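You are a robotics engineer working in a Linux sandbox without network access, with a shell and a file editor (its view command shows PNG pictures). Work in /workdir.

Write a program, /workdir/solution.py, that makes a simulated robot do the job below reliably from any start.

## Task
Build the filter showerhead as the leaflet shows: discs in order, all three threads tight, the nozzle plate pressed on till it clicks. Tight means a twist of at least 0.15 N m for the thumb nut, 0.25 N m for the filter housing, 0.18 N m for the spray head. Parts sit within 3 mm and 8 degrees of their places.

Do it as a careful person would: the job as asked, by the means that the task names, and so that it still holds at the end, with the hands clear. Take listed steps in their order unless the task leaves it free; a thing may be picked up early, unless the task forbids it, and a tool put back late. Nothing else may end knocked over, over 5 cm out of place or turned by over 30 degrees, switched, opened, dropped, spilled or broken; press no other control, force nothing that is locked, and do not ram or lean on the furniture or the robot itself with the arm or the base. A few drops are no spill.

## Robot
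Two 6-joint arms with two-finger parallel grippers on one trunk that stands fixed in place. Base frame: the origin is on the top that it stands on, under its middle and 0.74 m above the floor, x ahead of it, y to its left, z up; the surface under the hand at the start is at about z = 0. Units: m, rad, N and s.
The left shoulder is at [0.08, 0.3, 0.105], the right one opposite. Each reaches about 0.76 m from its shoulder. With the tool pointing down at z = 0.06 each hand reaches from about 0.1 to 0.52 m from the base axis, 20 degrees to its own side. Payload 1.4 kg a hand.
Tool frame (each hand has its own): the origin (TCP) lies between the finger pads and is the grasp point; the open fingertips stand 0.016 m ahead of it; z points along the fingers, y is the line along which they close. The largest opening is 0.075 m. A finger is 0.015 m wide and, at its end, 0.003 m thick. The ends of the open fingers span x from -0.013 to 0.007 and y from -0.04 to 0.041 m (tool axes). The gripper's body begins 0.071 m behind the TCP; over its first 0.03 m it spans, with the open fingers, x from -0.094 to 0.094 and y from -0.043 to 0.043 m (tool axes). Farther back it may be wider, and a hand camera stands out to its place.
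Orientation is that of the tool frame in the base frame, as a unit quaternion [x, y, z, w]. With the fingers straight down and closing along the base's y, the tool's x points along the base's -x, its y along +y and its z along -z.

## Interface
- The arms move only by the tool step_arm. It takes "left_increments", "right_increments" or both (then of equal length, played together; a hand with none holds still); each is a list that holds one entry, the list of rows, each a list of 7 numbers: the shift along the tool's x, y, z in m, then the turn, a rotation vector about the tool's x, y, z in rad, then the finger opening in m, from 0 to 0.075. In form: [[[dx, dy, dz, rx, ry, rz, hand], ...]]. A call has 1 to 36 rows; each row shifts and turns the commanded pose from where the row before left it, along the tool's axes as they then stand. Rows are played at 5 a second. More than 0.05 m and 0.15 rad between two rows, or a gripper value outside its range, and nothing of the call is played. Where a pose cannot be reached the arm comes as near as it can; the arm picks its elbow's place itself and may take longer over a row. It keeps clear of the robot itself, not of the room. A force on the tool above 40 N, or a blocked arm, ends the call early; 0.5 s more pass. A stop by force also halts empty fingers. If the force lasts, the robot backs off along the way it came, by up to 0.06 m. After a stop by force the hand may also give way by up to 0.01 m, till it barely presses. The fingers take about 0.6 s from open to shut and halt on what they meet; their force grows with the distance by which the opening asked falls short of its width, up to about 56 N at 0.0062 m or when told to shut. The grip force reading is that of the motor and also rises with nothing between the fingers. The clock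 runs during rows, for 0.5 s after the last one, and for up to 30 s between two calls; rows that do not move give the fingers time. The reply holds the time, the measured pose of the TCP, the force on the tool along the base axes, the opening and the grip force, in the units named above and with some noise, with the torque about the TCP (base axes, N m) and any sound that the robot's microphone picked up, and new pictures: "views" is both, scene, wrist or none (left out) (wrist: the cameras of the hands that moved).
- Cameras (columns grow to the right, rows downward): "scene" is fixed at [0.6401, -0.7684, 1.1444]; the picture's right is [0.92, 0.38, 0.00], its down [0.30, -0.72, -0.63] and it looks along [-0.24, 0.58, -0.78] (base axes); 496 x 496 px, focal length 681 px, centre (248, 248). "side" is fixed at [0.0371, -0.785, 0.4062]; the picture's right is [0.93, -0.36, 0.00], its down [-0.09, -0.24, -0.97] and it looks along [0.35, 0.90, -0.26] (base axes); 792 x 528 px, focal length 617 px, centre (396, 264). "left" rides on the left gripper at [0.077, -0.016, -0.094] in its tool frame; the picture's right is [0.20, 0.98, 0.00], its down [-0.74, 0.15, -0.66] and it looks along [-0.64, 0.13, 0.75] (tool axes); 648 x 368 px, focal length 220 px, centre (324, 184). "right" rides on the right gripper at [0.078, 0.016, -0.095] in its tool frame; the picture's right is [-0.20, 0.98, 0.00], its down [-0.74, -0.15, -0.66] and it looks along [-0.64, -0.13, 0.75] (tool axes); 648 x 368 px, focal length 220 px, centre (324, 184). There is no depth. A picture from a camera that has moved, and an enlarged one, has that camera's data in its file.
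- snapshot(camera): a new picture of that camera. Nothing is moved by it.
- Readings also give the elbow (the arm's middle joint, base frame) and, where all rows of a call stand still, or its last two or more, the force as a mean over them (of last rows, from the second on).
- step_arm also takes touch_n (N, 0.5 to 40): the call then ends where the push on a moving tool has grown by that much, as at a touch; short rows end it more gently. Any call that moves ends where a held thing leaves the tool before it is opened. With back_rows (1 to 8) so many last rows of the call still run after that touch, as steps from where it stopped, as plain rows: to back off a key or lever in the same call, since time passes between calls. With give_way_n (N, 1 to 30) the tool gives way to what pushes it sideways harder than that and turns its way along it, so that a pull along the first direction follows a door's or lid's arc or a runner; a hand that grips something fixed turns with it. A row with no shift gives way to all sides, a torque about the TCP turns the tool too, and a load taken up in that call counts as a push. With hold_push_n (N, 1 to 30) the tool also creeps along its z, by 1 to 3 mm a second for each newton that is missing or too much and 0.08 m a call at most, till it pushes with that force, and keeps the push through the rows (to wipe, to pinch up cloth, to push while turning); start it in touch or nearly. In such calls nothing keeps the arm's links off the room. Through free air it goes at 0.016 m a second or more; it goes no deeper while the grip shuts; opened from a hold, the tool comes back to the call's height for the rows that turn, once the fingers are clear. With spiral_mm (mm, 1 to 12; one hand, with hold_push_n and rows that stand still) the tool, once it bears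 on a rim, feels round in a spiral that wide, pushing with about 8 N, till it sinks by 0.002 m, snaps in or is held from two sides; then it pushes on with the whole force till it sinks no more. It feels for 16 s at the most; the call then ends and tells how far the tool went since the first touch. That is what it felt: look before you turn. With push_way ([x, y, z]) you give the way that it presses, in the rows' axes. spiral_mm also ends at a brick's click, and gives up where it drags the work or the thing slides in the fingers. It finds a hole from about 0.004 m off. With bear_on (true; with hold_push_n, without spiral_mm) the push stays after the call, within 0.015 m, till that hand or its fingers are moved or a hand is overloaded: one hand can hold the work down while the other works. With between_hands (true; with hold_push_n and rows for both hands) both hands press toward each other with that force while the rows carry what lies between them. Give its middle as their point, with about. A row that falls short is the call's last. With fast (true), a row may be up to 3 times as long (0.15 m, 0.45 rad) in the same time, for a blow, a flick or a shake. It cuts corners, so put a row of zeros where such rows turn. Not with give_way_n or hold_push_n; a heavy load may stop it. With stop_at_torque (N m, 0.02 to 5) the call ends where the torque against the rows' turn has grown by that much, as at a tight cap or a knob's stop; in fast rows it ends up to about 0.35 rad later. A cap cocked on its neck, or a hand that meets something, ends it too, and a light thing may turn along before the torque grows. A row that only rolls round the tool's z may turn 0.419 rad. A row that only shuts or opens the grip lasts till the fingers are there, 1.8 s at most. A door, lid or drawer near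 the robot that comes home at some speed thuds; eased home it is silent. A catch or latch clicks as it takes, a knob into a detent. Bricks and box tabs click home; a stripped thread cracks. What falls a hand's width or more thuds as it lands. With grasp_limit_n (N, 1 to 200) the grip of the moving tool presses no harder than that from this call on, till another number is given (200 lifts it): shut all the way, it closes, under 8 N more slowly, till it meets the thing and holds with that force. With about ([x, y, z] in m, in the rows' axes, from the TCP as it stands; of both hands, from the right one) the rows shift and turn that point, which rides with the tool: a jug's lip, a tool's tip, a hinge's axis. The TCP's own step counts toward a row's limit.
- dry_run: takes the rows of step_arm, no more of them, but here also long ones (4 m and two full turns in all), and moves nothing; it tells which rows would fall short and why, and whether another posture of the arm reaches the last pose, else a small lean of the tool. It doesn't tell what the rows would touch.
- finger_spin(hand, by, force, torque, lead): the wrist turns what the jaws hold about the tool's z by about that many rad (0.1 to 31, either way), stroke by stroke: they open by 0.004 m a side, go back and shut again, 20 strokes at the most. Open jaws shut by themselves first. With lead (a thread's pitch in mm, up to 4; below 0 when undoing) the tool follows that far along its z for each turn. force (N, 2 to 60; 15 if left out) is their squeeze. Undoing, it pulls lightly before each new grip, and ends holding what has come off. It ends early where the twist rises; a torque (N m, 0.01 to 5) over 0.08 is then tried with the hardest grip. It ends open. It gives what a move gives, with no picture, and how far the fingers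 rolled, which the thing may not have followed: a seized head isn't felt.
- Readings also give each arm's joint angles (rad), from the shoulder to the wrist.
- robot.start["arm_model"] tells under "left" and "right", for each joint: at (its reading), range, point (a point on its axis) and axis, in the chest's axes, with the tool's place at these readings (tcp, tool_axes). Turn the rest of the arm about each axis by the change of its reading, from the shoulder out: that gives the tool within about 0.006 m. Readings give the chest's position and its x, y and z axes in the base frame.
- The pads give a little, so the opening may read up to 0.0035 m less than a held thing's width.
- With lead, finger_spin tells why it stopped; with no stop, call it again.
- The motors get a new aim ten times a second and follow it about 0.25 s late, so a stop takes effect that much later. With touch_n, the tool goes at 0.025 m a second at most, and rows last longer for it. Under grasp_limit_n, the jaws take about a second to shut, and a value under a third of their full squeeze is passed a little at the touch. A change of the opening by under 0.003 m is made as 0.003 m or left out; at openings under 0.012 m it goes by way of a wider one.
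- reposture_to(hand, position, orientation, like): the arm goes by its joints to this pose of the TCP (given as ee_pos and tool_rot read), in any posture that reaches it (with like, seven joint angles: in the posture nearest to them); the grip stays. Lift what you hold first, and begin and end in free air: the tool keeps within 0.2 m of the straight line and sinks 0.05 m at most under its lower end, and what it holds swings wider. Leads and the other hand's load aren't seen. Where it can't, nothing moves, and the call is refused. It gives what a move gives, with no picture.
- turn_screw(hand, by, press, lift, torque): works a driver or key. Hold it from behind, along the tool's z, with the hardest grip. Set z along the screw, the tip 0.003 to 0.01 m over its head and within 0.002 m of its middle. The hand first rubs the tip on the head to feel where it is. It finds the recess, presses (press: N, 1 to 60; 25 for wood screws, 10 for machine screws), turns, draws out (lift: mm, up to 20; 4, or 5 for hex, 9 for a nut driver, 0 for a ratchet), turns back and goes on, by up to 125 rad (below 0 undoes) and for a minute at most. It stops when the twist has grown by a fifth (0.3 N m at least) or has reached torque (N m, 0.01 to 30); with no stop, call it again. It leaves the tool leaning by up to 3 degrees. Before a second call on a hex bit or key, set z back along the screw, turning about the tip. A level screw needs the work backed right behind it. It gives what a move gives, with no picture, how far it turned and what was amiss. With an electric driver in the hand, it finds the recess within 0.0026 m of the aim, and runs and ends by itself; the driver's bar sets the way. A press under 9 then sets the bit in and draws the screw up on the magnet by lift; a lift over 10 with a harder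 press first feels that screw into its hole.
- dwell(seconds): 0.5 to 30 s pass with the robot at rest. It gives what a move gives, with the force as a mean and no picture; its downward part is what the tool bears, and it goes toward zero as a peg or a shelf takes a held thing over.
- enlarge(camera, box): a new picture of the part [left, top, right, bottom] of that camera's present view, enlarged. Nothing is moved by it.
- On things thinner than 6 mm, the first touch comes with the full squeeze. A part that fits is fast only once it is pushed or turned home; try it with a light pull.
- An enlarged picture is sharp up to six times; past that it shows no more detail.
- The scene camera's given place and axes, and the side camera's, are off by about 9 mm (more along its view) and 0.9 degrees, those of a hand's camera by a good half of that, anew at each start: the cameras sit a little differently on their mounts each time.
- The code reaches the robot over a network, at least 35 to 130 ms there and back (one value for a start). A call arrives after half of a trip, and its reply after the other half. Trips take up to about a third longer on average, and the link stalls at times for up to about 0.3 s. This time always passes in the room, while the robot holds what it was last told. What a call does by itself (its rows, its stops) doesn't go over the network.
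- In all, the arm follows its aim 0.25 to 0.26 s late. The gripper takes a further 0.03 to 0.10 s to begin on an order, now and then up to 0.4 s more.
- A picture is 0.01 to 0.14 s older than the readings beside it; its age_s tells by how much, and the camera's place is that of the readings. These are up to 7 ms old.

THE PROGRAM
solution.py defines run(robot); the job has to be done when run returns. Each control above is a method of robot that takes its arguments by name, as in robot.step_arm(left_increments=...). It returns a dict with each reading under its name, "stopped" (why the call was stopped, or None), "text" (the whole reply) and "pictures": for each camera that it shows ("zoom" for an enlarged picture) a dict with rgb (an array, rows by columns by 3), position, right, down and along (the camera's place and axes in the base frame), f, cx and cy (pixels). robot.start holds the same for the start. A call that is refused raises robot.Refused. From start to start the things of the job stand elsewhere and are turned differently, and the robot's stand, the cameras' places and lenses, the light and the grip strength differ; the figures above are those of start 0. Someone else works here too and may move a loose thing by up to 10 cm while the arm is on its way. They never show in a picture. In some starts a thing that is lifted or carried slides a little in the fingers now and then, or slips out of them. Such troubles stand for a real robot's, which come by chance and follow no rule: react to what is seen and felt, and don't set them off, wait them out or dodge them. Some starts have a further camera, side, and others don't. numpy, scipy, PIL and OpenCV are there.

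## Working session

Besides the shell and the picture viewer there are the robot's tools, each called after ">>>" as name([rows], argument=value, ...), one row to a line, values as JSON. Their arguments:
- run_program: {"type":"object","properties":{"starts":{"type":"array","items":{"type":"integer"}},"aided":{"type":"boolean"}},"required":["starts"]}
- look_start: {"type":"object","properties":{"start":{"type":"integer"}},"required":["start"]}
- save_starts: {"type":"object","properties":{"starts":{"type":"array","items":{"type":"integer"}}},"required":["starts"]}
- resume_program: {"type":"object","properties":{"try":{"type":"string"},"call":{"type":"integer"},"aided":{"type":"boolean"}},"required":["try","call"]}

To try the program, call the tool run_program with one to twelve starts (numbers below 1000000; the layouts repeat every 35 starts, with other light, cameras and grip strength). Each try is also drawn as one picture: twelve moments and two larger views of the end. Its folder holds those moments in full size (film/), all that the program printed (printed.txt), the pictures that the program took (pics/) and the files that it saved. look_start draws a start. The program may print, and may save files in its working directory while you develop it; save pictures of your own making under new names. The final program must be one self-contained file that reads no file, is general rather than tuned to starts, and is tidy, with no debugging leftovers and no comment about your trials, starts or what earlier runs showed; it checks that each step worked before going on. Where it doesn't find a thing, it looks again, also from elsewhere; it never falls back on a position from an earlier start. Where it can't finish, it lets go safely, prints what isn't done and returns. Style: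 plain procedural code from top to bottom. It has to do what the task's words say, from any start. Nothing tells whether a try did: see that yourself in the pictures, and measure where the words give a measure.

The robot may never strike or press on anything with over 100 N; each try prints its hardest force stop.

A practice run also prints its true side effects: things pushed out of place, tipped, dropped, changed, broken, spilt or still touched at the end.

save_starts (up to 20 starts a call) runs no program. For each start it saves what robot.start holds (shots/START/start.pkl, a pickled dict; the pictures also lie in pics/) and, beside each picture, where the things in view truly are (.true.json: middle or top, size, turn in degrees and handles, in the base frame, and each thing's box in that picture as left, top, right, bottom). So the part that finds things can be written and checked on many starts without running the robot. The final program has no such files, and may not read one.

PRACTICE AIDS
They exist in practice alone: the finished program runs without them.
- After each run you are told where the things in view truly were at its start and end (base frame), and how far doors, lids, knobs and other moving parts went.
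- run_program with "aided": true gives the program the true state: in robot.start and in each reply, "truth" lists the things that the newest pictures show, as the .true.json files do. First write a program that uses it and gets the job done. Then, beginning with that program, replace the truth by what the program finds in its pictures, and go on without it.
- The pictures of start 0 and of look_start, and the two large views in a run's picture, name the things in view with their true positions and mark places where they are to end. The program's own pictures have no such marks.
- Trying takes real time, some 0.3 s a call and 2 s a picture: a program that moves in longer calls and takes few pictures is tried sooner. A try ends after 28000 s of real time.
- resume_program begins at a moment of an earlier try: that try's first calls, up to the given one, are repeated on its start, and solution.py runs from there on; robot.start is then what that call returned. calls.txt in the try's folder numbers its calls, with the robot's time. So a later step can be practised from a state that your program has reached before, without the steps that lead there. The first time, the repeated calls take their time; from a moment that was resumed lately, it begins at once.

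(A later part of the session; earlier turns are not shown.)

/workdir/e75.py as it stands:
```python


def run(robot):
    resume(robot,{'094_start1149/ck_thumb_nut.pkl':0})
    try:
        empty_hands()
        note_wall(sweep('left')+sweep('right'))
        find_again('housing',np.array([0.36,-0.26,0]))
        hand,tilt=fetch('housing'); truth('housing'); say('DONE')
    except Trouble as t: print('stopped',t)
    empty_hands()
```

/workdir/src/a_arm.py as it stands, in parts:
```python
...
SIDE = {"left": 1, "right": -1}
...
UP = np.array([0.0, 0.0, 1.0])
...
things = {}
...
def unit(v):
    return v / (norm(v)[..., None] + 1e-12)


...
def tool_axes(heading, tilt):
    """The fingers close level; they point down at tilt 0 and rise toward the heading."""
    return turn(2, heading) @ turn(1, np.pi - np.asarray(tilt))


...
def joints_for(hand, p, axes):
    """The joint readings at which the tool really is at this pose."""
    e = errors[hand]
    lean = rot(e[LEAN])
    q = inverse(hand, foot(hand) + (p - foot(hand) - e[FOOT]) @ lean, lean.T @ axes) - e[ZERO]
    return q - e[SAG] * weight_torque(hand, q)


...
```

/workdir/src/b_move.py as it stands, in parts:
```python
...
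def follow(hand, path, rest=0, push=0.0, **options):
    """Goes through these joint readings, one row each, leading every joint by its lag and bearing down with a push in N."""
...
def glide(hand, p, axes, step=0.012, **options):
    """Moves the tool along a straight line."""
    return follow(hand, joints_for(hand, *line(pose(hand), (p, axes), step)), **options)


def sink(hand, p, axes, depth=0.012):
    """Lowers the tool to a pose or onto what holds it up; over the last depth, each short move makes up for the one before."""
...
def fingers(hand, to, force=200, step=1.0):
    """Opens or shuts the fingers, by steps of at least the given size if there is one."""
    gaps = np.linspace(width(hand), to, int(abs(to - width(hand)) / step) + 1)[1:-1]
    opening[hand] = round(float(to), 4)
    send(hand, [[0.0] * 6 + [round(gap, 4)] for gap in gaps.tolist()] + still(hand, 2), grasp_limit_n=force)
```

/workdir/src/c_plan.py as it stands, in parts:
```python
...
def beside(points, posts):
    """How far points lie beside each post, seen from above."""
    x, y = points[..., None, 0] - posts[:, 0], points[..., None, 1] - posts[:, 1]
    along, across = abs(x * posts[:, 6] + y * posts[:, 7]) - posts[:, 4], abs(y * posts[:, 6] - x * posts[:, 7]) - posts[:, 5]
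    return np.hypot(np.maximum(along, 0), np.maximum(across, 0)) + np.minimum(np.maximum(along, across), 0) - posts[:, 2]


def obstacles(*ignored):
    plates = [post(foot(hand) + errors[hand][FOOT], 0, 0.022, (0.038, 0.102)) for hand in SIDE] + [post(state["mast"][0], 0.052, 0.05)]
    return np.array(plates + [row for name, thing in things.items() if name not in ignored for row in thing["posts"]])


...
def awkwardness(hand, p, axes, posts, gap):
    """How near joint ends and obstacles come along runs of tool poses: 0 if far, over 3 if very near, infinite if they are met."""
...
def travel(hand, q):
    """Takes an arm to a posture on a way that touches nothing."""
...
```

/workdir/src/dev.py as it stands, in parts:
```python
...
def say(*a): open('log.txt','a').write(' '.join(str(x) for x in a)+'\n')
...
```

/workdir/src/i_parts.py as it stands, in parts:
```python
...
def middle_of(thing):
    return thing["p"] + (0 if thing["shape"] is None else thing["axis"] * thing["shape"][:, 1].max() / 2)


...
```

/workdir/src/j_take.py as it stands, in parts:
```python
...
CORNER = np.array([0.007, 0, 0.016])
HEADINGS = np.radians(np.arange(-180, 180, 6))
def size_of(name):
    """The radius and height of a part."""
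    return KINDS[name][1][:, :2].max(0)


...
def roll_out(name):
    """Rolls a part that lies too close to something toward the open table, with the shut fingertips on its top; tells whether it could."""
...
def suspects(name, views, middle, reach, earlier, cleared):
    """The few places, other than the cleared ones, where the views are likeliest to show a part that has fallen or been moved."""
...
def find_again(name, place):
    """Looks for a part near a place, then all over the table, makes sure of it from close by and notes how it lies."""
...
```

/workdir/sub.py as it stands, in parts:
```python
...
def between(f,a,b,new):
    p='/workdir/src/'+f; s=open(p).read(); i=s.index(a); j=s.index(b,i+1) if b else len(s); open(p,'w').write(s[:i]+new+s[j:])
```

```bash
cd /workdir && cat src/k_fit.py src/l_run.py
```

```text
# ---------------------------------------------------------------- putting a part on the tower

def watch_tower(hand, height, heading):
    """Sets a hand's camera to see the tower across a heading; tells whether it got there."""
    swing = (heading - bearing(hand, tower_at(0))) % np.pi - np.pi / 2
    return look_at(hand, tower_at(height), 0.7, 0.25, swing, 0, [post(tower_at(0), 0.085, 0.4)])


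def tower_view(hand, thing):
    """A close-up of a part at the tower, with the camera placed by the tower itself; None if that is not made out."""
    view, tower = close_up(hand, thing["p"] - 0.005 * UP, 0.045), dict(things["stand"], play=(0.003, 0.0005, 0.01))
    if refine([tower], [view], (6, 3, 1.5, 0.7))[0] < 0.2:
        return None
    if thing["name"] in RINGS:
        view = filtered(view, RINGS[thing["name"]][0])
    back, height = rot(np.cross(tower["axis"], UP)), thing["p"][2]
    state["askew", hand] = tower["p"] + height * tower["axis"] - tower_at(height)
    return dict(view, p=tower_at(0) + back @ (view["p"] - tower["p"]), R=back @ view["R"], tower=things["stand"])


def seen_on_tower(guesses, hands, reach, least=0.25):
    """A part at the tower as the hands' cameras show it; None if they show it near none of the guesses."""
    weights, places = [], []
    for hand in hands:
        view = tower_view(hand, guesses[0])
        part, sure = best_fit([dict(guess, play=(reach / 2000, reach / 2000, 0.1)) for guess in guesses], [view], reach) if view else (None, 0)
        if view: trace("tower", view, [things["stand"], part], f"{hand} {sure:.2f} {np.round((part['p'] - tower_at(0)) * 1000, 1)} {np.round(np.degrees(part['axis'])[:2], 1)} {np.round(state['askew', hand] * 1000, 1)}", [things["stand"], guesses[0]])  # dev
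        if sure > least:
            side = unit(np.cross(UP, part["p"] - view["p"]))
            weights.append(sure ** 2 * (np.outer(side, side) + 0.03 * np.eye(3)))
            places.append(weights[-1] @ np.array([part["p"], part["axis"]]).T)
            guesses, reach, least = [part] + guesses, min(reach, 5), max(least, 0.5 * sure)
    if not weights:
        return None
    p, axis = np.linalg.solve(sum(weights), sum(places)).T
    return dict(guesses[0], p=p, axis=unit(axis))


def swivelled(hand, angle):
    """The held part as it would be had it turned between the fingertips."""
    thing, (p, axes) = in_hand(hand), pose(hand)
    tips, turned = p + axes @ CORNER, rot(angle * axes[:, 1])
    return dict(thing, p=tips + turned @ (thing["p"] - tips), axis=turned @ thing["axis"])


def axis_for(part):
    """The axis with which a part is put on: upright, but a ring may keep a slight lean."""
    return part["axis"] if part["name"] in RINGS and norm(part["axis"][:2]) < 0.25 else UP


def align(hand, hands, goal):
    """Measures how the part sits in the fingers and brings it upright to the goal over the tower."""
    for reach in (10, 4, 4, 4):
        if not holding(hand, held["name"]):
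            raise Trouble(f"the {held['name']} is no longer in the fingers")
        part = seen_on_tower([swivelled(hand, angle) for angle in (0, 0.2, -0.2, 0.4, -0.4)], hands, reach)
        if part is None:
            raise Trouble(f"the {held['name']} is not seen in the fingers")
        say("  off", np.round((part["p"] - goal) * 1000, 1), np.round(np.degrees(part["axis"][:2]), 1))  # dev
        keep_in_hand(hand, part)
        axis = axis_for(part)
        settle(hand, *carry_pose(hand, goal, axis=axis), 0.0007, 4)
        if norm((part["p"] - goal)[:2]) < 0.002 and norm(part["axis"] - axis) < 0.05:
            return


def lower(hand, name):
    """Lets the held part down to where it lands, feeling to and fro while it is held up; tells whether it got there.

    A ring only goes as far as the fingertips stay clear of the tower."""
    entry, lands, axis = PARTS[name]["entry"], PARTS[name]["lands"], axis_for(in_hand(hand))
    p, axes = carry_pose(hand, tower_at(max(entry - 0.006, lands - 0.002)), axis=axis)
    if name in RINGS:
        sink(hand, p + max(entry + 0.001 - (p + axes @ CORNER)[2], 0) * UP, axes, 0.015)
        say("  sunk", np.round((in_hand(hand)["p"] - tower_at(0)) * 1000, 1), status(hand))  # dev
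        return True
    for offset in [np.zeros(3), *hoop(1.3, 0, 6)[[0, 3, 1, 4, 2, 5]]]:
        sink(hand, p + offset, axes, 0.015)
        say("  sunk", np.round((in_hand(hand)["p"] - tower_at(0)) * 1000, 1), status(hand))  # dev
        if in_hand(hand)["p"][2] < max(entry - 0.003, lands + 0.001):
            if lands < entry - 0.007:
                sink(hand, *carry_pose(hand, tower_at(lands - 0.002) + offset / 2), 0.008)
                say("  landed", np.round((in_hand(hand)["p"] - tower_at(0)) * 1000, 1), status(hand))  # dev
            return in_hand(hand)["p"][2] < lands + 0.003 + 0.3 * max(entry - lands, 0)
    return False


def rise(hand, height):
    p, axes = pose(hand)
    glide(hand, p + height * UP, axes, 0.008)


def put_on(name):
    """Fetches a part and lets it go on the tower; the hand that holds the seal by its wall leans away from the rod."""
    hand, tilt = fetch(name)
    heading, over = best_at_tower(hand, name, tilt)[1], max(PARTS[name]["entry"] + 0.008, PARTS[name]["lands"] + 0.002)
    p, axes = carry_pose(hand, tower_at(0), tool_axes(heading, tilt), turn(2, heading) @ turn(0, -0.1 * (name == "seal")) @ UP)
    travel(hand, joints_for(hand, p + clear_height(name) * UP, axes))
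    hands = [hand, OTHER[hand]] if watch_tower(OTHER[hand], over, heading) else [hand]
    glide(hand, p + (over + 0.002) * UP, axes, 0.006)
    settle(hand, p + over * UP, axes, 0.001, 3)
    for _ in range(3):
        align(hand, hands, tower_at(over))
        if lower(hand, name):
            break
        rise(hand, over - in_hand(hand)["p"][2])
    else:
        raise Trouble(f"the {name} does not go on")
    let_go(hand)
    note(dict(things[name], p=tower_at(PARTS[name]["lands"]), axis=UP))
    rise(hand, clear_height(name) - PARTS[name]["lands"])
    return hands


# ---------------------------------------------------------------- driving a part home

def tips_height(hand):
    p, axes = pose(hand)
    return (p + axes @ CORNER)[2]


def tips_over(name, tilt, gap, wish=None):
    """Brings the handiest pair of fingertips over the tower, along a wished heading; gives the hand, heading and pose for height 0."""
    axes = tool_axes(HEADINGS, tilt)
    p = tower_at(0) - axes @ CORNER
    costs = {hand: heading_costs(hand, name, p, axes, gap) + (0 if wish is None else 4 * np.sin(HEADINGS - wish) ** 2) for hand in SIDE}
    hand = min(SIDE, key=lambda hand: costs[hand].min())
    k = costs[hand].argmin()
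    if np.isinf(costs[hand][k]):
        raise Trouble(f"neither hand can press on the {name}")
    travel(OTHER[hand], REST)
    fingers(hand, gap)
    travel(hand, joints_for(hand, p[k] + (clear_height(name) + 0.01) * UP, axes[k]))
    return hand, HEADINGS[k], p[k], axes[k]


def bear_down(hand, goal, force):
    """Pushes down toward a posture ever harder, up to a force or a snap, and eases off; tells whether a snap was heard."""
    heard, push = False, 0
    while push < force and not heard:
        if not follow(hand, [goal] * 3, 1, push + np.array([1, 2, 3])):
            return "heard:" in state["reply"]["text"]
        heard, push = "heard:" in state["reply"]["text"], push + 3
        state["zs"] = state.get("zs", [])[:push // 3 - 1] + [round(float(tips_height(hand)) * 1000, 1)]  # dev
    say("  pushed", push, state["zs"], status(hand))  # dev
    follow(hand, [joints(hand)] * (push // 3 + 1), 1, np.arange(push, -1, -3))
    return heard


def ring_by_colour(view, name):
    """The pose of a ring's middle at the tower that covers most of its colour in a view, and the share of it that shows that colour.

    Patches of that colour that are too wide for the ring belong to the backdrop and count neither way."""
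    inner, (outer, height), seat, top = KINDS[name][1][0, 0], size_of(name), PARTS[name]["seat"], tower_at(PARTS[name]["entry"])
    far, fine = norm(top - view["p"]), np.sqrt(outer) / 140
    cell = int(view["f"] * fine / far) + 1
    grid = pixel_grid(view, cell)
    paint = cv2.blur(painted(view, RINGS[name][0]), (cell, cell))[grid[..., 1], grid[..., 0]] / 200
    brush = cv2.getStructuringElement(cv2.MORPH_ELLIPSE, (int(outer * view["f"] / far / cell) | 1,) * 2)
    backdrop = cv2.morphologyEx((paint[..., 0] >= 0.3 * paint[..., 1]).astype(np.uint8), cv2.MORPH_OPEN, brush)
    like, seen = (paint * (1 - backdrop[..., None])).reshape(-1, 2).T
    ways, depth, eye = rays(view, grid).reshape(-1, 3), np.full(like.shape, far), view["p"] - tower_at(0)
    for step in outer / 2 ** np.arange(6):
        depth += step * (1 - 2 * hidden(things["stand"]["shape"], eye + depth[:, None] * ways, eye))
    body = np.vstack([hoop(1000 * r, 500 * z, int(7 * outer / fine)) for r in np.linspace(inner + fine / 2, outer - fine / 2, 4)
                      for z in np.linspace(fine - height, height - fine, int(height / fine) + 1)])

    def covered(poses):
        points = poses[:, None, :3] + body @ np.swapaxes(tipped(poses), 1, 2)
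        cells = np.clip(project(view, points) // cell, 0, np.array(grid.shape[1::-1]) - 1).astype(int) @ [1, grid.shape[1]]
        cover = np.zeros((len(poses), len(like) + 1))
        np.put_along_axis(cover, np.where(norm(points - view["p"]) < depth[cells], cells, -1), 1, 1)
        buried = (points[..., 2] < top[2]) & (norm((points - top)[..., :2]) < np.where(points[..., 2] < seat, outer, inner - 0.001))
        return cover[:, :-1], buried.mean(1)

    def score(poses):
        parts = map(covered, np.array_split(poses, len(poses) // 100))
        return np.concatenate([cover @ (like - 0.35 * seen) * fine ** 2 / (4 * outer * height) - buried for cover, buried in parts])

    starts = [[*(tower_at(z + height / 2) + 0.7 * outer * norm(lean) * lean), *np.cross(UP, lean)]
              for tilt in range(0, 1000, 130) for lean in hoop(tilt, 0, 1 + tilt // 30) for z in np.linspace(seat, top[2], 6)]
    best = improve(score, np.array(starts), [0.07 * outer, 0.07 * outer, 0.0015, 0.1, 0.1, 0], 300)[0]
    cover = covered(best[None])[0][0]
    return best, cover @ like / (cover @ seen + 5)


def ring_on_tower(hand, name):
    """A ring as a hand's camera shows it on the tower, and how far its highest side is over its seat; None if it is not there."""
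    view = tower_view(hand, dict(things[name], p=tower_at(PARTS[name]["entry"])))
    middle, sure = ring_by_colour(view, name) if view else (None, 0)
    if view and sure < 0.55: trace("ring", view, [things["stand"]], f"{sure:.2f}")  # dev
    if sure < 0.55:
        return None
    axis, (outer, height) = tipped(middle)[:, 2], size_of(name)
    ring = dict(things[name], p=middle[:3] - axis * height / 2, axis=axis, play=(0.001, 0.001, 0.03))
    refine([ring], [view], (1.5, 1, 0.7))
    trace("ring", view, [things["stand"], ring], f"{hand[0]} {np.degrees(heading_of(hand)):.0f} {sure:.2f} high {(ring['p'][2] + outer * norm(ring['axis'][:2]) - PARTS[name]['seat']) * 1000:.1f} {np.round((ring['p'] - tower_at(0))[:2] * 1000, 1)} {np.round(np.degrees(ring['axis'])[:2])}")  # dev
    return dict(ring, high=ring["p"][2] + outer * norm(ring["axis"][:2]) - PARTS[name]["seat"])


def hover(hand, name, p, axes):
    """Holds the fingertips over a ring on the tower, and gives the ring as it is seen from there."""
    settle(hand, p + (PARTS[name]["entry"] + 0.008 + size_of(name)[0] / 2) * UP, axes, 0.0007, 3)
    return ring_on_tower(hand, name)


def high_edge(ring, axes):
    """The way along the closing line to a ring's high side, and how far out that way and how high its inner top edge lies there."""
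    out = axes[:, 1] * (1 if ring["axis"] @ axes[:, 1] < 0 else -1)
    edge = ring["p"] + size_of(ring["name"])[1] * ring["axis"] + ring["shape"][0, 0] * unit(out - (out @ ring["axis"]) * ring["axis"])
    return out, (edge - tower_at(0)) @ out, edge[2]


def hook(hand, ring, p, axes):
    """Reaches into a ring that hangs on the tower's top with one fingertip, and draws its high side out over the edge."""
    name, (out, far, high) = ring["name"], high_edge(ring, axes)
    level, half = PARTS[name]["entry"] + 0.001, RINGS[name][1] / 2
    start = max(far - 0.004 - (high - level) / 2, 0.0065 if name == "seal" else -0.01)
    settle(hand, p + (start - half) * out + (high + 0.009) * UP, axes, 0.0007, 3)
    sink(hand, p + (start - half) * out + level * UP, axes, 0.02)
    for far in np.pad(steps(start, ring["shape"][0, 0] - 0.0025, 0.002), (0, 3), "edge"):
        send(hand, rows_to(hand, aim[hand][0] + np.clip(far - half - (pose(hand)[0] - p) @ out, 0, 0.002) * out, aim[hand][1]))
    say("  hooked", round(start * 1000, 1), round(((pose(hand)[0] - p) @ out + half) * 1000, 1), round(tips_height(hand) * 1000, 1), status(hand))  # dev
    glide(hand, pose(hand)[0] - 0.003 * out, axes)


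def push_home(hand, ring, p, axes, force, shift):
    """Pushes a ring down with a fingertip on each side; where its high side leans in over the tower's top, they shift to meet it.

    Fingers that have wedged on the thread are eased open."""
    name, (out, far, high) = ring["name"], high_edge(ring, axes)
    entry, top = PARTS[name]["entry"], PARTS[name]["seat"] + size_of(name)[1]
    p = p - (shift + np.clip(1.5 * (ring["shape"][0, 0] - far), 0, 0.0025) * (high > entry)) * out
    settle(hand, p + (max(high, entry) + 0.003) * UP, axes, 0.0004, 3)
    sink(hand, p + (top - 0.001) * UP, axes, 0.03)
    say("  combed", round(tips_height(hand) * 1000, 1), "far", round(far * 1000, 1), "top", round(high * 1000, 1), "shift", shift, np.round((pose(hand)[0] - p) @ np.c_[turn(2, heading_of(hand))[:, 0], out] * 1000, 1))  # dev
    bear_down(hand, joints_for(hand, p + top * UP, axes), force)
    if reading(hand, "grasp_force") > 10:
        fingers(hand, opening[hand] + 0.004)


def comb(name):
    """Works a ring down, each time at its highest side; tells whether it is then seen in its seat."""
    (_, gap, force), depth = RINGS[name], PARTS[name]["entry"] - PARTS[name]["seat"]
    wish, idle, unseen, home = None, 0, 0, False
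    for count in range(14):
        hand, heading, p, axes = tips_over(name, np.radians(50), gap, wish)
        ring = hover(hand, name, p, axes)
        if ring and (count or norm(ring["axis"][:2]) < 1.1 * abs(ring["axis"] @ axes[:, 1]) + 0.03):
            middle, ahead, before = p + (state["askew", hand] @ axes[:, 1]) * axes[:, 1], turn(2, heading)[:, 0], ring["high"]
            if before > depth + 0.0015 + 0.003 * (idle % 2) or high_edge(ring, axes)[1] < ring["shape"][0, 0] - 0.0042:
                hook(hand, ring, middle, axes)
            else:
                middle = middle - (0.001 + np.clip(0.06 * ring["axis"] @ ahead, -0.003, 0.003)) * ahead
                push_home(hand, ring, middle, axes, force + 3 * (idle > 1), (0, 0.001, -0.001)[idle % 3])
            ring = hover(hand, name, p, axes)
            idle = (idle + 1) * (ring is not None and ring["high"] > before - 0.001)
        rise(hand, clear_height(name) - tips_height(hand))
        unseen, wish = (unseen + 1) * (ring is None), heading + 1.2
        if ring and norm(ring["axis"][:2]) > 0.03:
            wish = np.arctan2(ring["axis"][1], ring["axis"][0]) + np.pi / 2
        home = ring is not None and ring["high"] < min(0.001 + 0.0005 * count, 0.003)
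        if home or unseen > 2:
            break
    return home


def press(name):
    """Presses on the middle of the plate with the shut fingertips; tells whether it clicked."""
    hand, _, p, axes = tips_over(name, np.radians(40), 0.0)
    top = PARTS[name]["lands"] + size_of(name)[1]
    sink(hand, p + (top - 0.002) * UP, axes)
    clicked = bear_down(hand, joints(hand), 36)
    rise(hand, 0.03)
    return clicked


def twist(hand):
    """The clockwise twist that a hand puts on the tower."""
    return reading(hand, "moment")[2] + np.cross(pose(hand)[0] - tower_at(0), reading(hand, "ft_force"))[2]


def heading_of(hand):
    return np.arctan2(*pose(hand)[1][1::-1, 2])


def widest_stroke(name):
    """The hand and tilt that turn a part farthest at one go, the heading at which to come down, and the stroke's first and last."""
    strokes = []
    for hand in SIDE:
        for rank, tilt in enumerate(PARTS[name]["tilts"]):
            cost, heading = best_at_tower(hand, name, tilt)
            turns = np.radians(np.arange(-120, 121, 5))
            p, axes = hold_pose(name, tower_at(PARTS[name]["seat"]), UP, heading + turns, tilt)
            free = awkwardness(hand, p[:, None], axes[:, None], around_tower(name), gap_for(name)) < 3
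            ends = np.r_[turns[~free | (slack(joints_for(hand, p, axes)) < 0.08)], turns[[0, -1]]]
            first, last = ends[ends >= 0].min() - 0.09, ends[ends <= 0].max() + 0.09
            strokes.append((cost + 0.1 * rank + last - first, hand, tilt, heading, heading + first, heading + last))
    if np.isinf(min(strokes)[0]):
        raise Trouble(f"neither hand can turn the {name}")
    return min(strokes)[1:]


def swing_round(hand, name, height, tilt, headings, **options):
    """Turns a hand about the tower through these headings; tells whether nothing stopped it."""
    return follow(hand, joints_for(hand, *hold_pose(name, tower_at(height), UP, np.array(headings), tilt)), **options)


def tighten(hand, name, height, tilt, last, tight):
    """Turns a snug part on by small steps, at most to the last heading; tells whether it took this twist."""
    twists = [0, 0]
    for heading in steps(heading_of(hand), last, 0.015)[:30]:
        swing_round(hand, name, height, tilt, [heading], rest=2)
        twists.append(twist(hand))
        if np.mean(twists[-3:]) >= tight or (len(twists) > 13 and max(twists[-4:]) < 0.6 * tight):
            break
    say("  twists", np.round(twists[2:], 2))  # dev
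    return np.mean(twists[-3:]) >= tight


def screw(name):
    """Runs a part down its thread stroke by stroke, pushing for the first turn, and tightens it; tells whether the twist was reached."""
    hand, tilt, middle, first, last = widest_stroke(name)
    say("  screw", hand, np.degrees([tilt, middle, first, last]).round())  # dev
    (asked, snug, gap, force), lands, heading, stops = THREADS[name], PARTS[name]["lands"], middle, 0
    height = np.clip(things[name]["p"][2], PARTS[name]["seat"], lands)
    travel(OTHER[hand], REST)
    fingers(hand, gap)
    travel(hand, joints_for(hand, *hold_pose(name, tower_at(clear_height(name)), UP, heading, tilt)))
    glide(hand, *hold_pose(name, tower_at(height + 0.002), UP, heading, tilt), 0.008)
    for _ in range(int(60 / (first - last))):
        start, push = middle if stops % 2 else first, 1.5 * (height > lands - 1.2 * PITCH)
        swing_round(hand, name, height + 0.001, tilt, steps(heading, start, 0.13))
        settle(hand, *hold_pose(name, tower_at(height), UP, start, tilt), 0.001, 3)
        gripped = grip(hand, name, force)
        free = not gripped or swing_round(hand, name, height, tilt, steps(start, last, 0.08), push=push, stop_at_torque=snug)
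        done = not free and tighten(hand, name, height, tilt, last, asked + max(0.15 - 0.01 * stops, 0.11))
        heading, stops = heading_of(hand), 0 if free else stops + 1
        say("  stroke", np.degrees(heading).round(), round(twist(hand), 2), round(height * 1000, 1), round((tips_height(hand) - PARTS[name]["tips"]) * 1000, 1), width(hand))  # dev
        height = max(PARTS[name]["seat"], height - PITCH * (start - heading) / (2 * np.pi))
        follow(hand, [joints(hand)] * 2)
        fingers(hand, gap if gripped else WIDE)
        if done or not gripped:
            break
    swing_round(hand, name, height + 0.002, tilt, steps(heading, middle, 0.13))
    rise(hand, clear_height(name) - height)
    return done


# ---------------------------------------------------------------- the job

def on_tower(name):
    """Guesses for a part on the tower, from its seat upward; its foot is left out, as the part below shows the same rim."""
    low, high = PARTS[name]["seat"], PARTS[name]["lands" if name in THREADS else "entry"]
    heights = np.linspace(low, high, int((high - low) / 0.008) + 2)
    return [{**things[name], "p": tower_at(height), "axis": UP, "from": 0.002} for height in heights[:5]]


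def look_on_tower(name):
    """The part as a look at the tower from the side shows it, or None."""
    for hand in SIDE:
        travel(hand, REST)
    for hand in sorted(SIDE, key=lambda hand: norm(tower_at(0) - foot(hand))):
        if watch_tower(hand, PARTS[name]["seat"], bearing(hand, tower_at(0)) + np.pi / 2):
            part = ring_on_tower(hand, name) if name in RINGS else seen_on_tower(on_tower(name), [hand], 6, 0.43)
            travel(hand, REST)
            if part is not None and part["p"][2] > PARTS[name]["seat"] - 0.003:
                return part
    return None


def seated(name, part):
    return part is not None and norm(part["p"] - tower_at(PARTS[name]["seat"])) < 0.003 and norm(part["axis"][:2]) < 0.12


def drive_home(name, hands):
    """Pushes, screws or presses a part into its seat, as it needs; tells whether it sits there."""
    if name in RINGS:
        return comb(name)
    if name in THREADS or name == "nozzle plate":
        return (screw if name in THREADS else press)(name) and seated(name, look_on_tower(name))
    return seated(name, seen_on_tower(on_tower(name), hands[-1:], 6, 0.43)) or seated(name, look_on_tower(name))


def empty_hands():
    """Lays down what a hand still holds, and takes both hands away."""
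    for hand in SIDE:
        if len(load[hand]) and ("gone" in held or not holding(hand, held["name"])):
            let_go(hand)
        elif len(load[hand]):
            off = in_hand(hand)["p"] - tower_at(clear_height(held["name"]))
            if norm(off[:2]) < 0.03 and off[2] < 0:
                rise(hand, -off[2])
            put_aside(hand)
    for hand in sorted(SIDE, key=lambda hand: norm(pose(hand)[0] - tower_at(0.15))):
        travel(hand, REST)


def recover(name):
    """Frees the hands after a mishap and finds out where a part is; tells whether it is on the tower."""
    truth(name)  # dev
    for hand in SIDE:
        if len(load[hand]):
            note(dict(things[name], p=in_hand(hand)["p"] * [1, 1, 0]))
    empty_hands()
    part = norm((things[name]["p"] - tower_at(0))[:2]) < 0.05 and look_on_tower(name)
    if part:
        note(part)
    else:
        find_again(name, things[name]["p"])
    return bool(part)


def fit(name):
    """Puts a part on the tower and drives it home; after a mishap, it goes on from wherever the part then is."""
    for count in range(7):
        try:
            if drive_home(name, [] if count and recover(name) else put_on(name)):
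                return
            print(f"The {name} does not sit in its place yet.")
        except Missing:
            raise
        except Trouble as trouble:
            print(f"A mishap: {trouble}.")
            say("TROUBLE", trouble)  # dev
    raise Trouble(f"the {name} could not be fitted")


def add_to_tower(name):
    seat = PARTS[name]["seat"]
    shape = KINDS[name][1] + [0, seat, 0]
    note(dict(things[name], p=tower_at(seat), axis=UP))
    things["stand"]["shape"] = np.vstack([things["stand"]["shape"], [0, shape[0, 1], 0], shape, [0, shape[-1, 1], 0]])
    built.append(name)


def assemble():
    for name in PARTS:
        if name not in built:
            fit(name)
            add_to_tower(name)
            done_with(name)  # dev


def run(robot):
    begin(robot)
    try:
        survey()
        done_with("survey")  # dev
        assemble()
    except (Trouble, robot.Refused) as trouble:
        print(f"Stopped: {trouble}. Not done: {', '.join(name for name in PARTS if name not in built)}.")
        checkpoint("stopped")  # dev
    try:
        empty_hands()
    except (Trouble, robot.Refused) as trouble:
        print(f"The hands are not clear: {trouble}.")
```

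```bash
cd /workdir && cat off.py src/dev.py mkfinal.py mk.sh; ls runs/095*; cat runs/095*/printed.txt | tail -30
```

```text
import pickle,sys,numpy as np,glob
exec(''.join(open(f).read() for f in sorted(glob.glob('/workdir/src/[a-z]_*.py'))+['/workdir/src/dev.py']))
from tools import montage
class Rb: pass
def fake(start):
    r=Rb(); r.start=pickle.load(open(f'/workdir/shots/{start}/start.pkl','rb')); begin(r)
def fix(v):
    o=v.get('other',REST); v['other']=o if isinstance(o,tuple) else (o,WIDE); return v
def views(run,tag="*"): return [fix(dict(pickle.load(open(f,"rb")),name=f.split("/")[-1][:-4])) for f in sorted(glob.glob(f"/workdir/runs/{run}{chr(42) if len(run)==3 else str()}/views/*_{tag}.pkl"))]
def flip(im): return np.ascontiguousarray(im[::-1,::-1])
def draw(v,X,col=(255,0,0),im=None,k=1):
    if im is None: im=cv2.resize(v['rgb'],None,fx=k,fy=k,interpolation=cv2.INTER_CUBIC)
    for u in (project(v,X)+0.5)*k-0.5:
        if abs(u).max()<5000: cv2.circle(im,tuple(np.round(u*16).astype(int)),8,col,-1,cv2.LINE_AA,4)
    return im
def gridpic(v,o,ax,r,z0,z1,s=0.0001,every=0.005):
    ax=np.array(ax,float); u=unit(np.cross(ax,v['p']-o))
    a,z=np.meshgrid(np.arange(-r,r,s),np.arange(z1,z0,-s)); m=project(v,o+a[...,None]*u+z[...,None]*ax).astype(np.float32)
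    im=cv2.remap(v['rgb'],m,None,2)
    for k in range(int(np.ceil(z0/every)),int(z1/every)+1):
        i=min(im.shape[0]-1,int(round((z1-k*every)/s))); im[i,::5]=(255,0,0); cv2.putText(im,str(round(k*every*1000)),(0,i),0,0.4,(255,255,0))
    for k in range(-int(r/every),int(r/every)+1): im[::5,min(im.shape[1]-1,int(round((r+k*every)/s)))]=(255,0,0)
    return im
def bundle(V,shapefn,d0,p0,ax0=UP,sp=(0.01,0.01,1e-5),sa=1e-5,sd=0.002,reaches=(12,8,5,3,2,1.5,1.5),group=None,sv=(0.001,0.003)):
    """dims d (mm), pose, per-view perturbation"""
    d0=np.array(d0,float); n=len(d0); group=group or list(range(len(V))); G=max(group)+1
    sig=np.r_[np.ones(n)*sd*1000,sp,[sa]*3,np.tile([sv[0]]*3+[sv[1]]*3,G)]; x=np.zeros(len(sig))
    def un(x):
        y=x*sig; W=[dict(v,p=v['p']+y[n+6+6*g:n+9+6*g],R=rot(y[n+9+6*g:n+12+6*g])@v['R']) for v,g in zip(V,group)]
        return d0+y[:n],np.array(p0)+y[n:n+3],rot(y[n+3:n+6]),W
    def sh(d): return np.array(shapefn(*d),float)*[0.001,0.001,1]
    for v in V: soft(v)
    for w in reaches:
        d,p,A,W=un(x); S=sh(d); M=[]
        for v in W:
            ax=A@ax0; P,nr=contour(v,S,p,ax); E,wt=edges(v,project(v,p+P),nr,w)
            z=P@ax; rad_=P-z[:,None]*ax; r=norm(rad_); rz=np.c_[r,z]
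            a,b=S[:-1,:2],S[1:,:2]; t=np.clip(((rz[:,None]-a)*(b-a)).sum(-1)/(((b-a)**2).sum(-1)+1e-14),0,1); k=norm(a+t[...,None]*(b-a)-rz[:,None]).argmin(1)
            M.append((unit(rad_)@A,k,t[np.arange(len(k)),k],nr,E,wt))
        def f(x):
            d,p,A,W=un(x); S=sh(d); out=[]
            for v,(u,k,t,nr,E,wt) in zip(W,M):
                rz=S[k,:2]+t[:,None]*(S[k+1,:2]-S[k,:2]); X=p+(u*rz[:,:1]+rz[:,1:]*ax0)@A.T
                out.append(((project(v,X)-E)*nr).sum(1)*wt)
            return np.r_[np.concatenate(out),0.3*np.repeat(x,10)]
        r=least_squares(f,x,loss='cauchy',f_scale=max(0.6,w/4),max_nfev=15); x=r.x
    d,p,A,W=un(x); print('dims',np.round(d,2),'p',np.round(p*1000,1),'ax',np.round(A@ax0,3),'res',np.median(abs(r.fun)).round(2))
    return d,p,A@ax0,W,[flip(draw(v,p+contour(v,sh(d),p,A@ax0)[0])) for v in W]
def top(v,c,z,r=0.07,s=0.0004):
    x,y=np.meshgrid(np.arange(-r,r,s),np.arange(r,-r,-s)); m=project(v,np.stack([x+c[0],y+c[1],0*x+z],-1)).astype(np.float32); im=cv2.remap(v['rgb'],m,None,2)
    k=int(0.01/s+.5); im[::k,::3]=255; im[::3,::k]=255
    return im
STARTS=[0,3,6,8,12,13,16,20,24,29,30,33]
WORLD=pickle.load(open('/workdir/W.pkl','rb'))
def survey_views(s,tag='wide'):
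    fake(s); V=views(f'020_start{s}',tag)
    for v in V: v.setdefault('other',REST); placed(v)
    if tag=='wide':
        for h in SIDE: find_cast([v for v in V if v['hand']==h])
    return V

def rough_views(s):
    V=survey_views(s); e,off=pickle.load(open('/workdir/rough.pkl','rb'))[s]; errors.update(e)
    for h in SIDE: find_tips([v for v in V if v['hand']==h])
    for v in V: placed(v)
    return V,[dict(t,centre=np.array(t['centre'])+[*off,0]) for t in WORLD[s%35]]

def fine_views(s):
    V,T=rough_views(s); e,th=pickle.load(open(f'/workdir/fine{s}.pkl','rb')); errors.update(e)
    for v in V: placed(v)
    G=np.array([t['p'][:2] for t in th[:-1]]); TT=np.array([t['centre'][:2] for t in T]); d=G[:,None]-TT; off=np.median(d[np.arange(len(G)),norm(d).argmin(1)],0)
    return V,[dict(t,centre=t['centre']+[*off,0]) for t in T],th
def ck(path):
    s,*rest=pickle.load(open('/workdir/runs/'+path,'rb')); state.update(s)
    for a,b in zip((errors,aim,opening,load,things,held),rest): a.update(b)
def traces(run,lo=0,hi=99999,tag='*',cols=4,scale=0.6,pick=None):
    ims=[]
    for v in views(run,tag):
        n=int(v['name'][:4])
        if not lo<=n<=hi or (pick and n not in pick): continue
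        errors.update(v.get('errors',{})); im=v['rgb'].copy()
        for o,c in zip(v.get('objs',[]),[(255,0,0),(0,255,0),(255,255,0)]): draw(v,o['p']+contour(v,o['shape'],o['p'],o['axis'])[0][::2],c,im)
        im=flip(im); cv2.putText(im,v['name']+' '+v.get('text','')[:40],(4,20),0,0.6,(255,255,0),2); ims.append(im)
    montage(ims,min(cols,len(ims)),'/workdir/m.png',scale); print(len(ims))
import json
def picviews(d,count=28,skip=0):
    """the first hand pictures of a run, as views"""
    fake(0); things.clear(); V=[]
    files=[f for f in sorted(glob.glob(f'/workdir/runs/{d}/pics/*.json'),key=lambda f:int(os.path.basename(f).split('_')[0])) if not os.path.basename(f).startswith('000')][skip:skip+count+1]
    for f,nx in zip(files[:count],files[1:]+files[-1:]):
        j=json.load(open(f)); h=(nx if 'zoom' in f else f).split('_')[-1][:-5]
        if h not in SIDE: break
        off_,mounted=state['mount'][h]; A=camera_axes(j)@mounted.T; p=np.array(j['position'])-A@off_
        V.append(placed(dict(hand=h,q=inverse(h,p,A),gap=WIDE,other=(REST,WIDE),rgb=cv2.imread(f[:-4]+'png')[...,::-1].copy(),f=j['f'],c=np.array([j['cx'],j['cy']])-0.5)))
    for h in SIDE:
        W=[v for v in V[:16] if v['hand']==h]; find_cast(W); find_tips(W)
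    return V
def miss_at(ref,h,p,tilt=0.6):
    """how far the present calibration puts the tool from where the reference does, in mm"""
    q=joints_for(h,p,tool_axes(bearing(h,p),tilt)); return np.round((true_pose(h,q,ref[h])[0]-p)*1000)


# ---- development only
import pickle, time, os, resource
np.set_printoptions(precision=4,suppress=True,linewidth=200)
rad=np.radians
_command=command
def say(*a): open('log.txt','a').write(' '.join(str(x) for x in a)+'\n')
def command(name,**kw):
    r=_command(name,**kw); state['n']=state.get('n',0)+1
    if r.get('stopped'): say('STOP',state['n'],r['stopped'][:150])
    for l in r["text"].split("\n") if name!="dry_run" else []:
        if ('sound' in l or 'heard' in l or 'reach' in l or 'commanded' in l) and not l.startswith('stopped'): say('  TEXT',state['n'],l[:200])
    for t in r.get('truth',[]) or []: state.setdefault('truth',{})[t['name']]=t
    return r
SLIM=('hand','other','q','gap','f','c','rgb','p','R','tower','open')
def slim(v): return {k:x for k,x in v.items() if k in SLIM}
def checkpoint(tag):
    s={k:v for k,v in state.items() if k not in('robot','views')}
    for h in SIDE:
        if ('tips',h) in s: s['tips',h]=({k:x for k,x in state['tips',h][0].items() if k in('hand','q','gap','f','c')},state['tips',h][1])
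    s['reply']={k:v for k,v in state['reply'].items() if k!='pictures'}
    if 'views' in state and state.get('saved') is not state['views']:
        state['viewfile']=s['viewfile']=f'views_{state["n"]}.pkl'; pickle.dump([slim(v) for v in state['views']],open(s['viewfile'],'wb')); state['saved']=state['views']
    s.pop('saved',None)
    pickle.dump((s,errors,aim,opening,load,things,held,built),open(f'ck_{tag.replace(" ","_")}.pkl','wb')); say('== checkpoint',tag,'call',state['n'],'t',state['reply']['t'],'cpu',round(time.process_time()),'MB',resource.getrusage(resource.RUSAGE_SELF).ru_maxrss//1024,'wall',round(time.time())%100000)
def done_with(tag):
    if tag=='survey': say(' '.join(f"{n[:4]}:{t.get('sure',0)*100:.0f}" for n,t in things.items()))
    checkpoint(tag)
def restore(robot,path):
    s,*rest=pickle.load(open('/workdir/runs/'+path,'rb')); state.update(s,robot=robot); state.setdefault('mast',MAST)
    for a,b in zip((errors,aim,opening,load,things,held),rest): a.update(b)
    if len(rest)>6: built[:]=rest[6]; state['views']=pickle.load(open('/workdir/runs/'+os.path.dirname(path)+'/'+s['viewfile'],'rb'))
    if 'open' not in state['views'][0]:
        now=dict(things); things.update(pickle.load(open('/workdir/runs/'+os.path.dirname(path)+'/ck_survey.pkl','rb'))[5]); state['views']=[blanked(v) for v in state['views']]; things.update(now)
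def status(h):
    return f"n{state['n']} F {reading(h,'ft_force')} w {width(h)} g {reading(h,'grasp_force')}"
TN={'first mesh':'mesh','second mesh':'mesh','housing':'filter housing','seal':'housing seal','washer':'rubber','copper disc':'copper','clay disc':'clay','zeolite disc':'zeo','carbon disc':'carb','calcium disc':'calc'}
def trace(tag,view,objs,text,first=(),n=None):
    if n is None: say(' ',tag,state['n'],text)
    os.makedirs('views',exist_ok=True)
    pickle.dump(dict(slim(view),objs=objs,first=first,text=text,errors=dict(errors),cast=state.get(('cast',view['hand']))),open(f'views/{state["n"]:04d}_{"" if n is None else "%02d_"%n}{tag}.pkl','wb'))
def truth(name,h=None):
    if 'truth' not in state: return
    r=command('step_arm',left_increments=[still('left',1)],views='both')
    for t in r.get('truth',[]):
        if t['name'].startswith(TN.get(name,name)):
            say('  TRUE',name,np.round(np.array(t['centre'])*1000).astype(int),'tilt',t['tilt'],'yaw',t['yaw'],'size',t['size'])
def resume(robot,table):
    t=robot.start['t']; path=min(table,key=lambda k:abs(table[k]-t))
    restore(robot,path); state['reply']=robot.start
    for h in SIDE: opening[h]=round(width(h),4) if width(h)<0.07 else WIDE; load[h]=(); rebase(h)
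    say('resumed',path); return path
def show(*heads):
    print(''.join(l[:150] for l in open('log.txt') if l.strip().startswith(heads)))
import glob,re,sys
s=''.join(open(f).read() for f in sorted(glob.glob('/workdir/src/[a-z]_*.py')))
s=''.join(l for l in s.splitlines(True) if not l.rstrip().endswith('# dev'))
open(sys.argv[1] if len(sys.argv)>1 else '/workdir/solution.py','w').write(s.rstrip('\n')+'\n')
for n in re.findall(r'^(?:def |class )?([A-Za-z_]+)(?:\(| =)',s,re.M):
    if len(re.findall(r'\b'+n+r'\b',s))<2: print('unused',n)
print(len(s.splitlines()),'lines; longest',max(map(len,s.splitlines())))
cat src/[a-z]_*.py src/dev.py $1 > solution.py
calls.txt
film
film.png
log.txt
pics
printed.txt
solution.py
views
stopped neither hand can take the housing
```

```bash
cd /workdir && cat runs/095*/log.txt | tail -30; grep -n "note_wall" -A22 src/i_parts.py | head -90; ls runs/094_start1149
```

```text
resumed 094_start1149/ck_thumb_nut.pkl
wall 416 -134.4
  sighted 0.55 [ 384. -316.]
  sighted 0.54 [ 210. -127.]
  sighted 0.54 [ 238. -440.]
  found 0.16 [ 397. -332.   64.] [0.42 0.65 0.64]
  found 0.18 [ 239. -107.   54.] [ 0.73 -0.26 -0.64]
  found 0.16 [ 250. -445.   50.] [-0.86 -0.38  0.34]
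  found 0.26 [ 385. -250.   58.] [-0.55  0.55 -0.62]
  sighted 0.76 [ 439. -365.]
  sighted 0.56 [ 211. -524.]
  sighted 0.54 [ 175. -519.]
  found 0.53 [ 443. -366.   29.] [ 0.84  0.55 -0.01]
housing None inf shift (inf, None)
  roll left inf [-0.2955 -0.     -0.9553] [-0.5455  0.8381 -0.    ]
159:def note_wall(views):
160-    """Keeps the arms off the wall, which runs along the table's edge behind the leaflet, parallel to the board."""
161-    leaflet, across = things["leaflet"]["p"], turn(2, things["board"]["yaw"])[:, 1]
162-    back = across * np.sign(across @ (leaflet - things["board"]["p"]))
163-    guesses = [[*(leaflet + behind * back), 0, 0, np.arctan2(-back[0], back[1])] for behind in np.arange(0.08, 0.21, 0.02)]
164-    edge = improve(partial(likeness, "table's edge", views), np.array(guesses), [0.01, 0.01, 0, 0, 0, 0.05])[0]
165-    things["wall"] = {"posts": [post(edge[:3] + 0.51 * tipped(edge)[:, 1], 0, 2, (2, 0.5), edge[5])]}
166-    say("wall", round((edge[:3] - things["stand"]["p"]) @ tipped(edge)[:, 1] * 1000), np.degrees(edge[5]).round(1))  # dev
167-
168-
169-def note_mast(views):
170-    """Finds the round foot of the robot's mast, as the arms stand a little off their places beside it."""
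171-    base = {"shape": profile((0, 0, 0), (47.5, 0, 1), (47.5, 43, 1), (0, 43, 0)), "p": np.zeros(3), "axis": UP}
172-    state["mast"] = MAST + [*slid(base, views, 0.04)["p"][:2], 0, 0]
173-
174-
175-def out_of_sight(name, point, eyes):
176-    """From which of these places other things hide a point of a thing."""
177-    posts, sight = obstacles(name, "board"), eyes + np.linspace(0.1, 0.9, 9)[:, None, None] * (point - eyes)
178-    return ((beside(sight, posts) < 0.008) & (sight[..., 2:] < posts[:, 3] + 0.003)).any((0, 2))
179-
180-
181-def look_at(hand, point, tilt, distance, swing, slant, more_posts=(), name=None):
--
226:    note_wall(wide)
227-    views = wide + looks_at_stand(0.04, ((0.2, 0.32, -0.6, -0.25), (0.2, 0.32, 0.6, -0.25)), 0)
228-    measure(views)
229-    near = looks_at_stand(0.11, ((0.6, 0.19, -0.9, -0.2), (0.85, 0.19, 0, 0), (0.6, 0.19, 0.9, -0.2)), 0.075)
230-    measure(views + near)
231-    for hand in SIDE:
232-        fits = [best_fit([dict(things["stand"], play=(0.003, 0.003, 0.01))], [view], 3)[1] for view in near[1::2] if view["hand"] == hand]
233-        say("stand", hand, np.round(fits, 2))  # dev
234-        if not fits or np.median(fits) < 0.48:
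235-            raise Trouble(f"the {hand} hand's pictures do not agree on the stand")
236-    for name in ("board", "housing", "seal", "washer"):
237-        note(spot(name, views + near[::2], middle_of(things[name]), 0.025))
238-    note_mast(wide)
239-    say("mast", state["mast"][0])  # dev
240-    state["views"] = [blanked(view) for view in wide]
241-
242-
243-def survey():
244-    """Looks over the table, from other postures again if need be."""
245-    for hand in SIDE:
246-        follow(hand, np.linspace(joints(hand), REST, 9)[1:])
247-    for swing in (0, -0.1):
248-        try:
calls.txt
ck_calcium_disc.pkl
ck_carbon_disc.pkl
ck_clay_disc.pkl
ck_copper_disc.pkl
ck_first_mesh.pkl
ck_seal.pkl
ck_second_mesh.pkl
ck_stopped.pkl
ck_survey.pkl
ck_thumb_nut.pkl
ck_zeolite_disc.pkl
film
film.png
log.txt
pics
printed.txt
solution.py
views
views_66.pkl
```

```bash
cd /workdir && cat > ed.py <<'EOF'
from sub import *
between('j_take.py','def roll_out(name):','def suspects(','''def roll_out(name):
    """Rolls a part that lies too close to something toward the open table, with the shut fingertips on its top; tells whether it could."""
    middle, radius, across = middle_of(things[name]), size_of(name)[0], unit(np.cross(things[name]["axis"], UP))
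    out = max((across, -across), key=lambda way: beside(middle + 0.05 * way, obstacles(name)).min())
    rolled = np.c_[np.r_[-0.15, -0.15:0.9:0.1, 0.85]]
    tips = middle + radius * (rolled + np.sin(rolled)) * out + (radius * np.cos(rolled) - 0.006) * UP
    tips[[0, -1], 2] = middle[2] + radius + 0.03
    axes = np.vstack([tool_axes(HEADINGS, tilt) for tilt in (0.3, 0.7, 1, 1.15)])
    p = tips - (axes @ CORNER)[:, None]
    costs = {hand: awkwardness(hand, p, axes[:, None], obstacles(name), 0) + 0.2 * axes[:, :, 2] @ out for hand in SIDE}
    hand = min(SIDE, key=lambda hand: costs[hand].min())
    k = costs[hand].argmin()
    say("  roll", hand, costs[hand][k], axes[k, :, 2], out)  # dev
    if np.isinf(costs[hand][k]):
        return False
    fingers(hand, 0)
    travel(hand, joints_for(hand, p[k, 0], axes[k]))
    sink(hand, p[k, 1], axes[k])
    follow(hand, joints_for(hand, p[k, 2:-1], axes[k]), 2)
    glide(hand, p[k, -1], axes[k])
    find_again(name, middle + 0.03 * out)
    return True


''')
EOF
cat sub.py; python ed.py; grep -n "def suspects" src/j_take.py; sed -n 340,372p src/j_take.py; sh mk.sh e75.py
```

```text
def sub(f,a,b,n=1):
    p='/workdir/src/'+f; s=open(p).read(); assert s.count(a)>=1,(f,a); open(p,'w').write(s.replace(a,b))
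def between(f,a,b,new):
    p='/workdir/src/'+f; s=open(p).read(); i=s.index(a); j=s.index(b,i+1) if b else len(s); open(p,'w').write(s[:i]+new+s[j:])
369:def suspects(name, views, middle, reach, earlier, cleared):
    glide(OTHER[keeper], p - 0.08 * axes[:, 2], axes)
    travel(OTHER[keeper], REST)
    return keeper


def roll_out(name):
    """Rolls a part that lies too close to something toward the open table, with the shut fingertips on its top; tells whether it could."""
    middle, radius, across = middle_of(things[name]), size_of(name)[0], unit(np.cross(things[name]["axis"], UP))
    out = max((across, -across), key=lambda way: beside(middle + 0.05 * way, obstacles(name)).min())
    rolled = np.c_[np.r_[-0.15, -0.15:0.9:0.1, 0.85]]
    tips = middle + radius * (rolled + np.sin(rolled)) * out + (radius * np.cos(rolled) - 0.006) * UP
    tips[[0, -1], 2] = middle[2] + radius + 0.03
    axes = np.vstack([tool_axes(HEADINGS, tilt) for tilt in (0.3, 0.7, 1, 1.15)])
    p = tips - (axes @ CORNER)[:, None]
    costs = {hand: awkwardness(hand, p, axes[:, None], obstacles(name), 0) + 0.2 * axes[:, :, 2] @ out for hand in SIDE}
    hand = min(SIDE, key=lambda hand: costs[hand].min())
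    k = costs[hand].argmin()
    say("  roll", hand, costs[hand][k], axes[k, :, 2], out)  # dev
    if np.isinf(costs[hand][k]):
        return False
    fingers(hand, 0)
    travel(hand, joints_for(hand, p[k, 0], axes[k]))
    sink(hand, p[k, 1], axes[k])
    follow(hand, joints_for(hand, p[k, 2:-1], axes[k]), 2)
    glide(hand, p[k, -1], axes[k])
    find_again(name, middle + 0.03 * out)
    return True


def suspects(name, views, middle, reach, earlier, cleared):
    """The few places, other than the cleared ones, where the views are likeliest to show a part that has fallen or been moved."""
    (radius, height), plain, found = size_of(name), [blanked(view, name) for view in views], []
    posts = np.vstack([obstacles(name, *["board", "stand", *RINGS] * int(height < 0.03)), [post(foot(hand) * [0.3, 1, 1], 0.12, 1) for hand in SIDE]])
```

>>> resume_program(try="094_start1149", call=828, aided=true)

```text
start 1149: the program ran to its end; ended at 1665 s after 189 calls; force stops 0; side effects: none; picture: runs/096_start1149/film.png
truly, at the start (base frame, m): housing seal middle [0.124, -0.004, 0.02], turned -135.0 degrees; mesh screen middle [0.47, 0.103, 0.004], turned -84.0 degrees; copper filter disc middle [0.309, 0.356, 0.007], turned 57.0 degrees; calcium filter disc middle [0.436, 0.242, 0.007], turned -130.0 degrees; carbon filter disc middle [0.378, 0.032, 0.007], turned 10.0 degrees; clay filter disc middle [0.208, 0.276, 0.007], turned 91.0 degrees; zeolite filter disc middle [0.139, 0.134, 0.007], turned 77.0 degrees; mesh screen middle [0.499, 0.303, 0.004], turned -77.0 degrees; flow limiter middle [0.063, 0.124, 0.01], turned -44.0 degrees; rubber washer middle [0.08, -0.046, 0.016], turned -144.0 degrees; thumb nut middle [0.507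, 0.161, 0.007], turned -99.0 degrees; filter housing middle [0.219, -0.041, 0.029], turned -60.0 degrees; spray head middle [0.261, -0.125, 0.031], turned -86.0 degrees; nozzle plate middle [0.008, -0.12, 0.007], turned 11.0 degrees; leaflet middle [0.695, 0.052, 0.133], turned -132.0 degrees; masking tape middle [0.12, -0.559, 0.013], turned -140.0 degrees
truly, at the end (base frame, m): housing seal middle [0.29, 0.064, 0.063], turned -138.0 degrees; mesh screen middle [0.29, 0.063, 0.151], turned -124.0 degrees; copper filter disc middle [0.29, 0.063, 0.089], turned -5.0 degrees; calcium filter disc middle [0.29, 0.063, 0.101], turned -176.0 degrees; carbon filter disc middle [0.29, 0.063, 0.114], turned 20.0 degrees; clay filter disc middle [0.29, 0.063, 0.127], turned -3.0 degrees; zeolite filter disc middle [0.29, 0.063, 0.14], turned 158.0 degrees; mesh screen middle [0.29, 0.063, 0.078], turned -123.0 degrees; flow limiter middle [0.063, 0.124, 0.01], turned -44.0 degrees; rubber washer middle [0.08, -0.046, 0.016], turned -144.0 degrees; thumb nut middle [0.29, 0.064, 0.161], turned -143.0 degrees; filter housing middle [0.311, -0.222, 0.029], turned 119.0 degrees; spray head middle [0.261, -0.125, 0.031], turned -86.0 degrees; nozzle plate middle [0.008, -0.12, 0.007], turned 11.0 degrees; masking tape middle [0.12, -0.559, 0.013], turned -140.0 degrees
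```

```bash
cd /workdir; cat runs/096*/log.txt | tail -50
```

```text
resumed 094_start1149/ck_thumb_nut.pkl
wall 418 -134.5
  sighted 0.59 [ 243. -455.]
  sighted 0.57 [ 199. -137.]
  sighted 0.54 [ 383. -316.]
  found 0.16 [ 204. -478.   63.] [ 0.19 -0.73 -0.66]
  found 0.12 [ 207. -112.   55.] [-0.54  0.58 -0.62]
  found 0.18 [ 398. -336.   45.] [-0.54  0.75 -0.38]
  found 0.23 [ 393. -251.   53.] [-0.51  0.58 -0.63]
  sighted 0.8 [ 438. -366.]
  sighted 0.52 [ 409. -365.]
  sighted 0.52 [ 229. -480.]
  found 0.48 [ 442. -364.   30.] [0.84 0.54 0.01]
housing None inf shift (inf, None)
  roll right 0.4158440097281495 [ 0.2821 -0.8681 -0.4085] [-0.5434  0.8395 -0.    ]
  sighted 0.96 [ 413. -326.]
  sighted 0.61 [ 258. -468.]
  sighted 0.58 [ 439. -316.]
  found 0.32 [ 417. -332.   29.] [ 0.85  0.52 -0.  ]
housing None inf shift (np.float64(1.3848670492958002), 'right')
  take [130. -12.] [ 361. -366.   29.] [ 0.85  0.52 -0.  ]
  look 915 housing 0.63 [ 0.3 -0.5  1.6] [0.81 0.59 0.  ]
  look 917 housing 0.67 [ 2.3  0.6 -0.8] [0.81 0.58 0.01]
  at [ 0.6 -0.1  0.1]
  grip n925 F [ 0.8 -0.5  0.1] w 0.0568 g 54.4
housing right 0.16 shift (inf,)
  take [90.  0.] [ 263. -253.   29.] [0.87 0.5  0.  ]
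  look 944 housing 0.67 [ 2.7 -2.9  0.5] [0.86 0.51 0.  ]
  look 946 housing 0.64 [-0.4 -0.9  1.7] [ 0.87  0.5  -0.01]
  at [-0.1 -0.1  0.3]
  grip n953 F [-0.3 -0.1  0.8] w 0.0566 g 54.1
  TRUE housing [ 316 -228  102] tilt 90 yaw 120.0 size [0.058, 0.058, 0.131]
DONE
```

```bash
cd /workdir && cp -r src src_ctx17 && sh mk.sh && python -c "import solution" && df -h . | tail -1
```

```text
/dev/vda        252G   15G   67G  18% /
```

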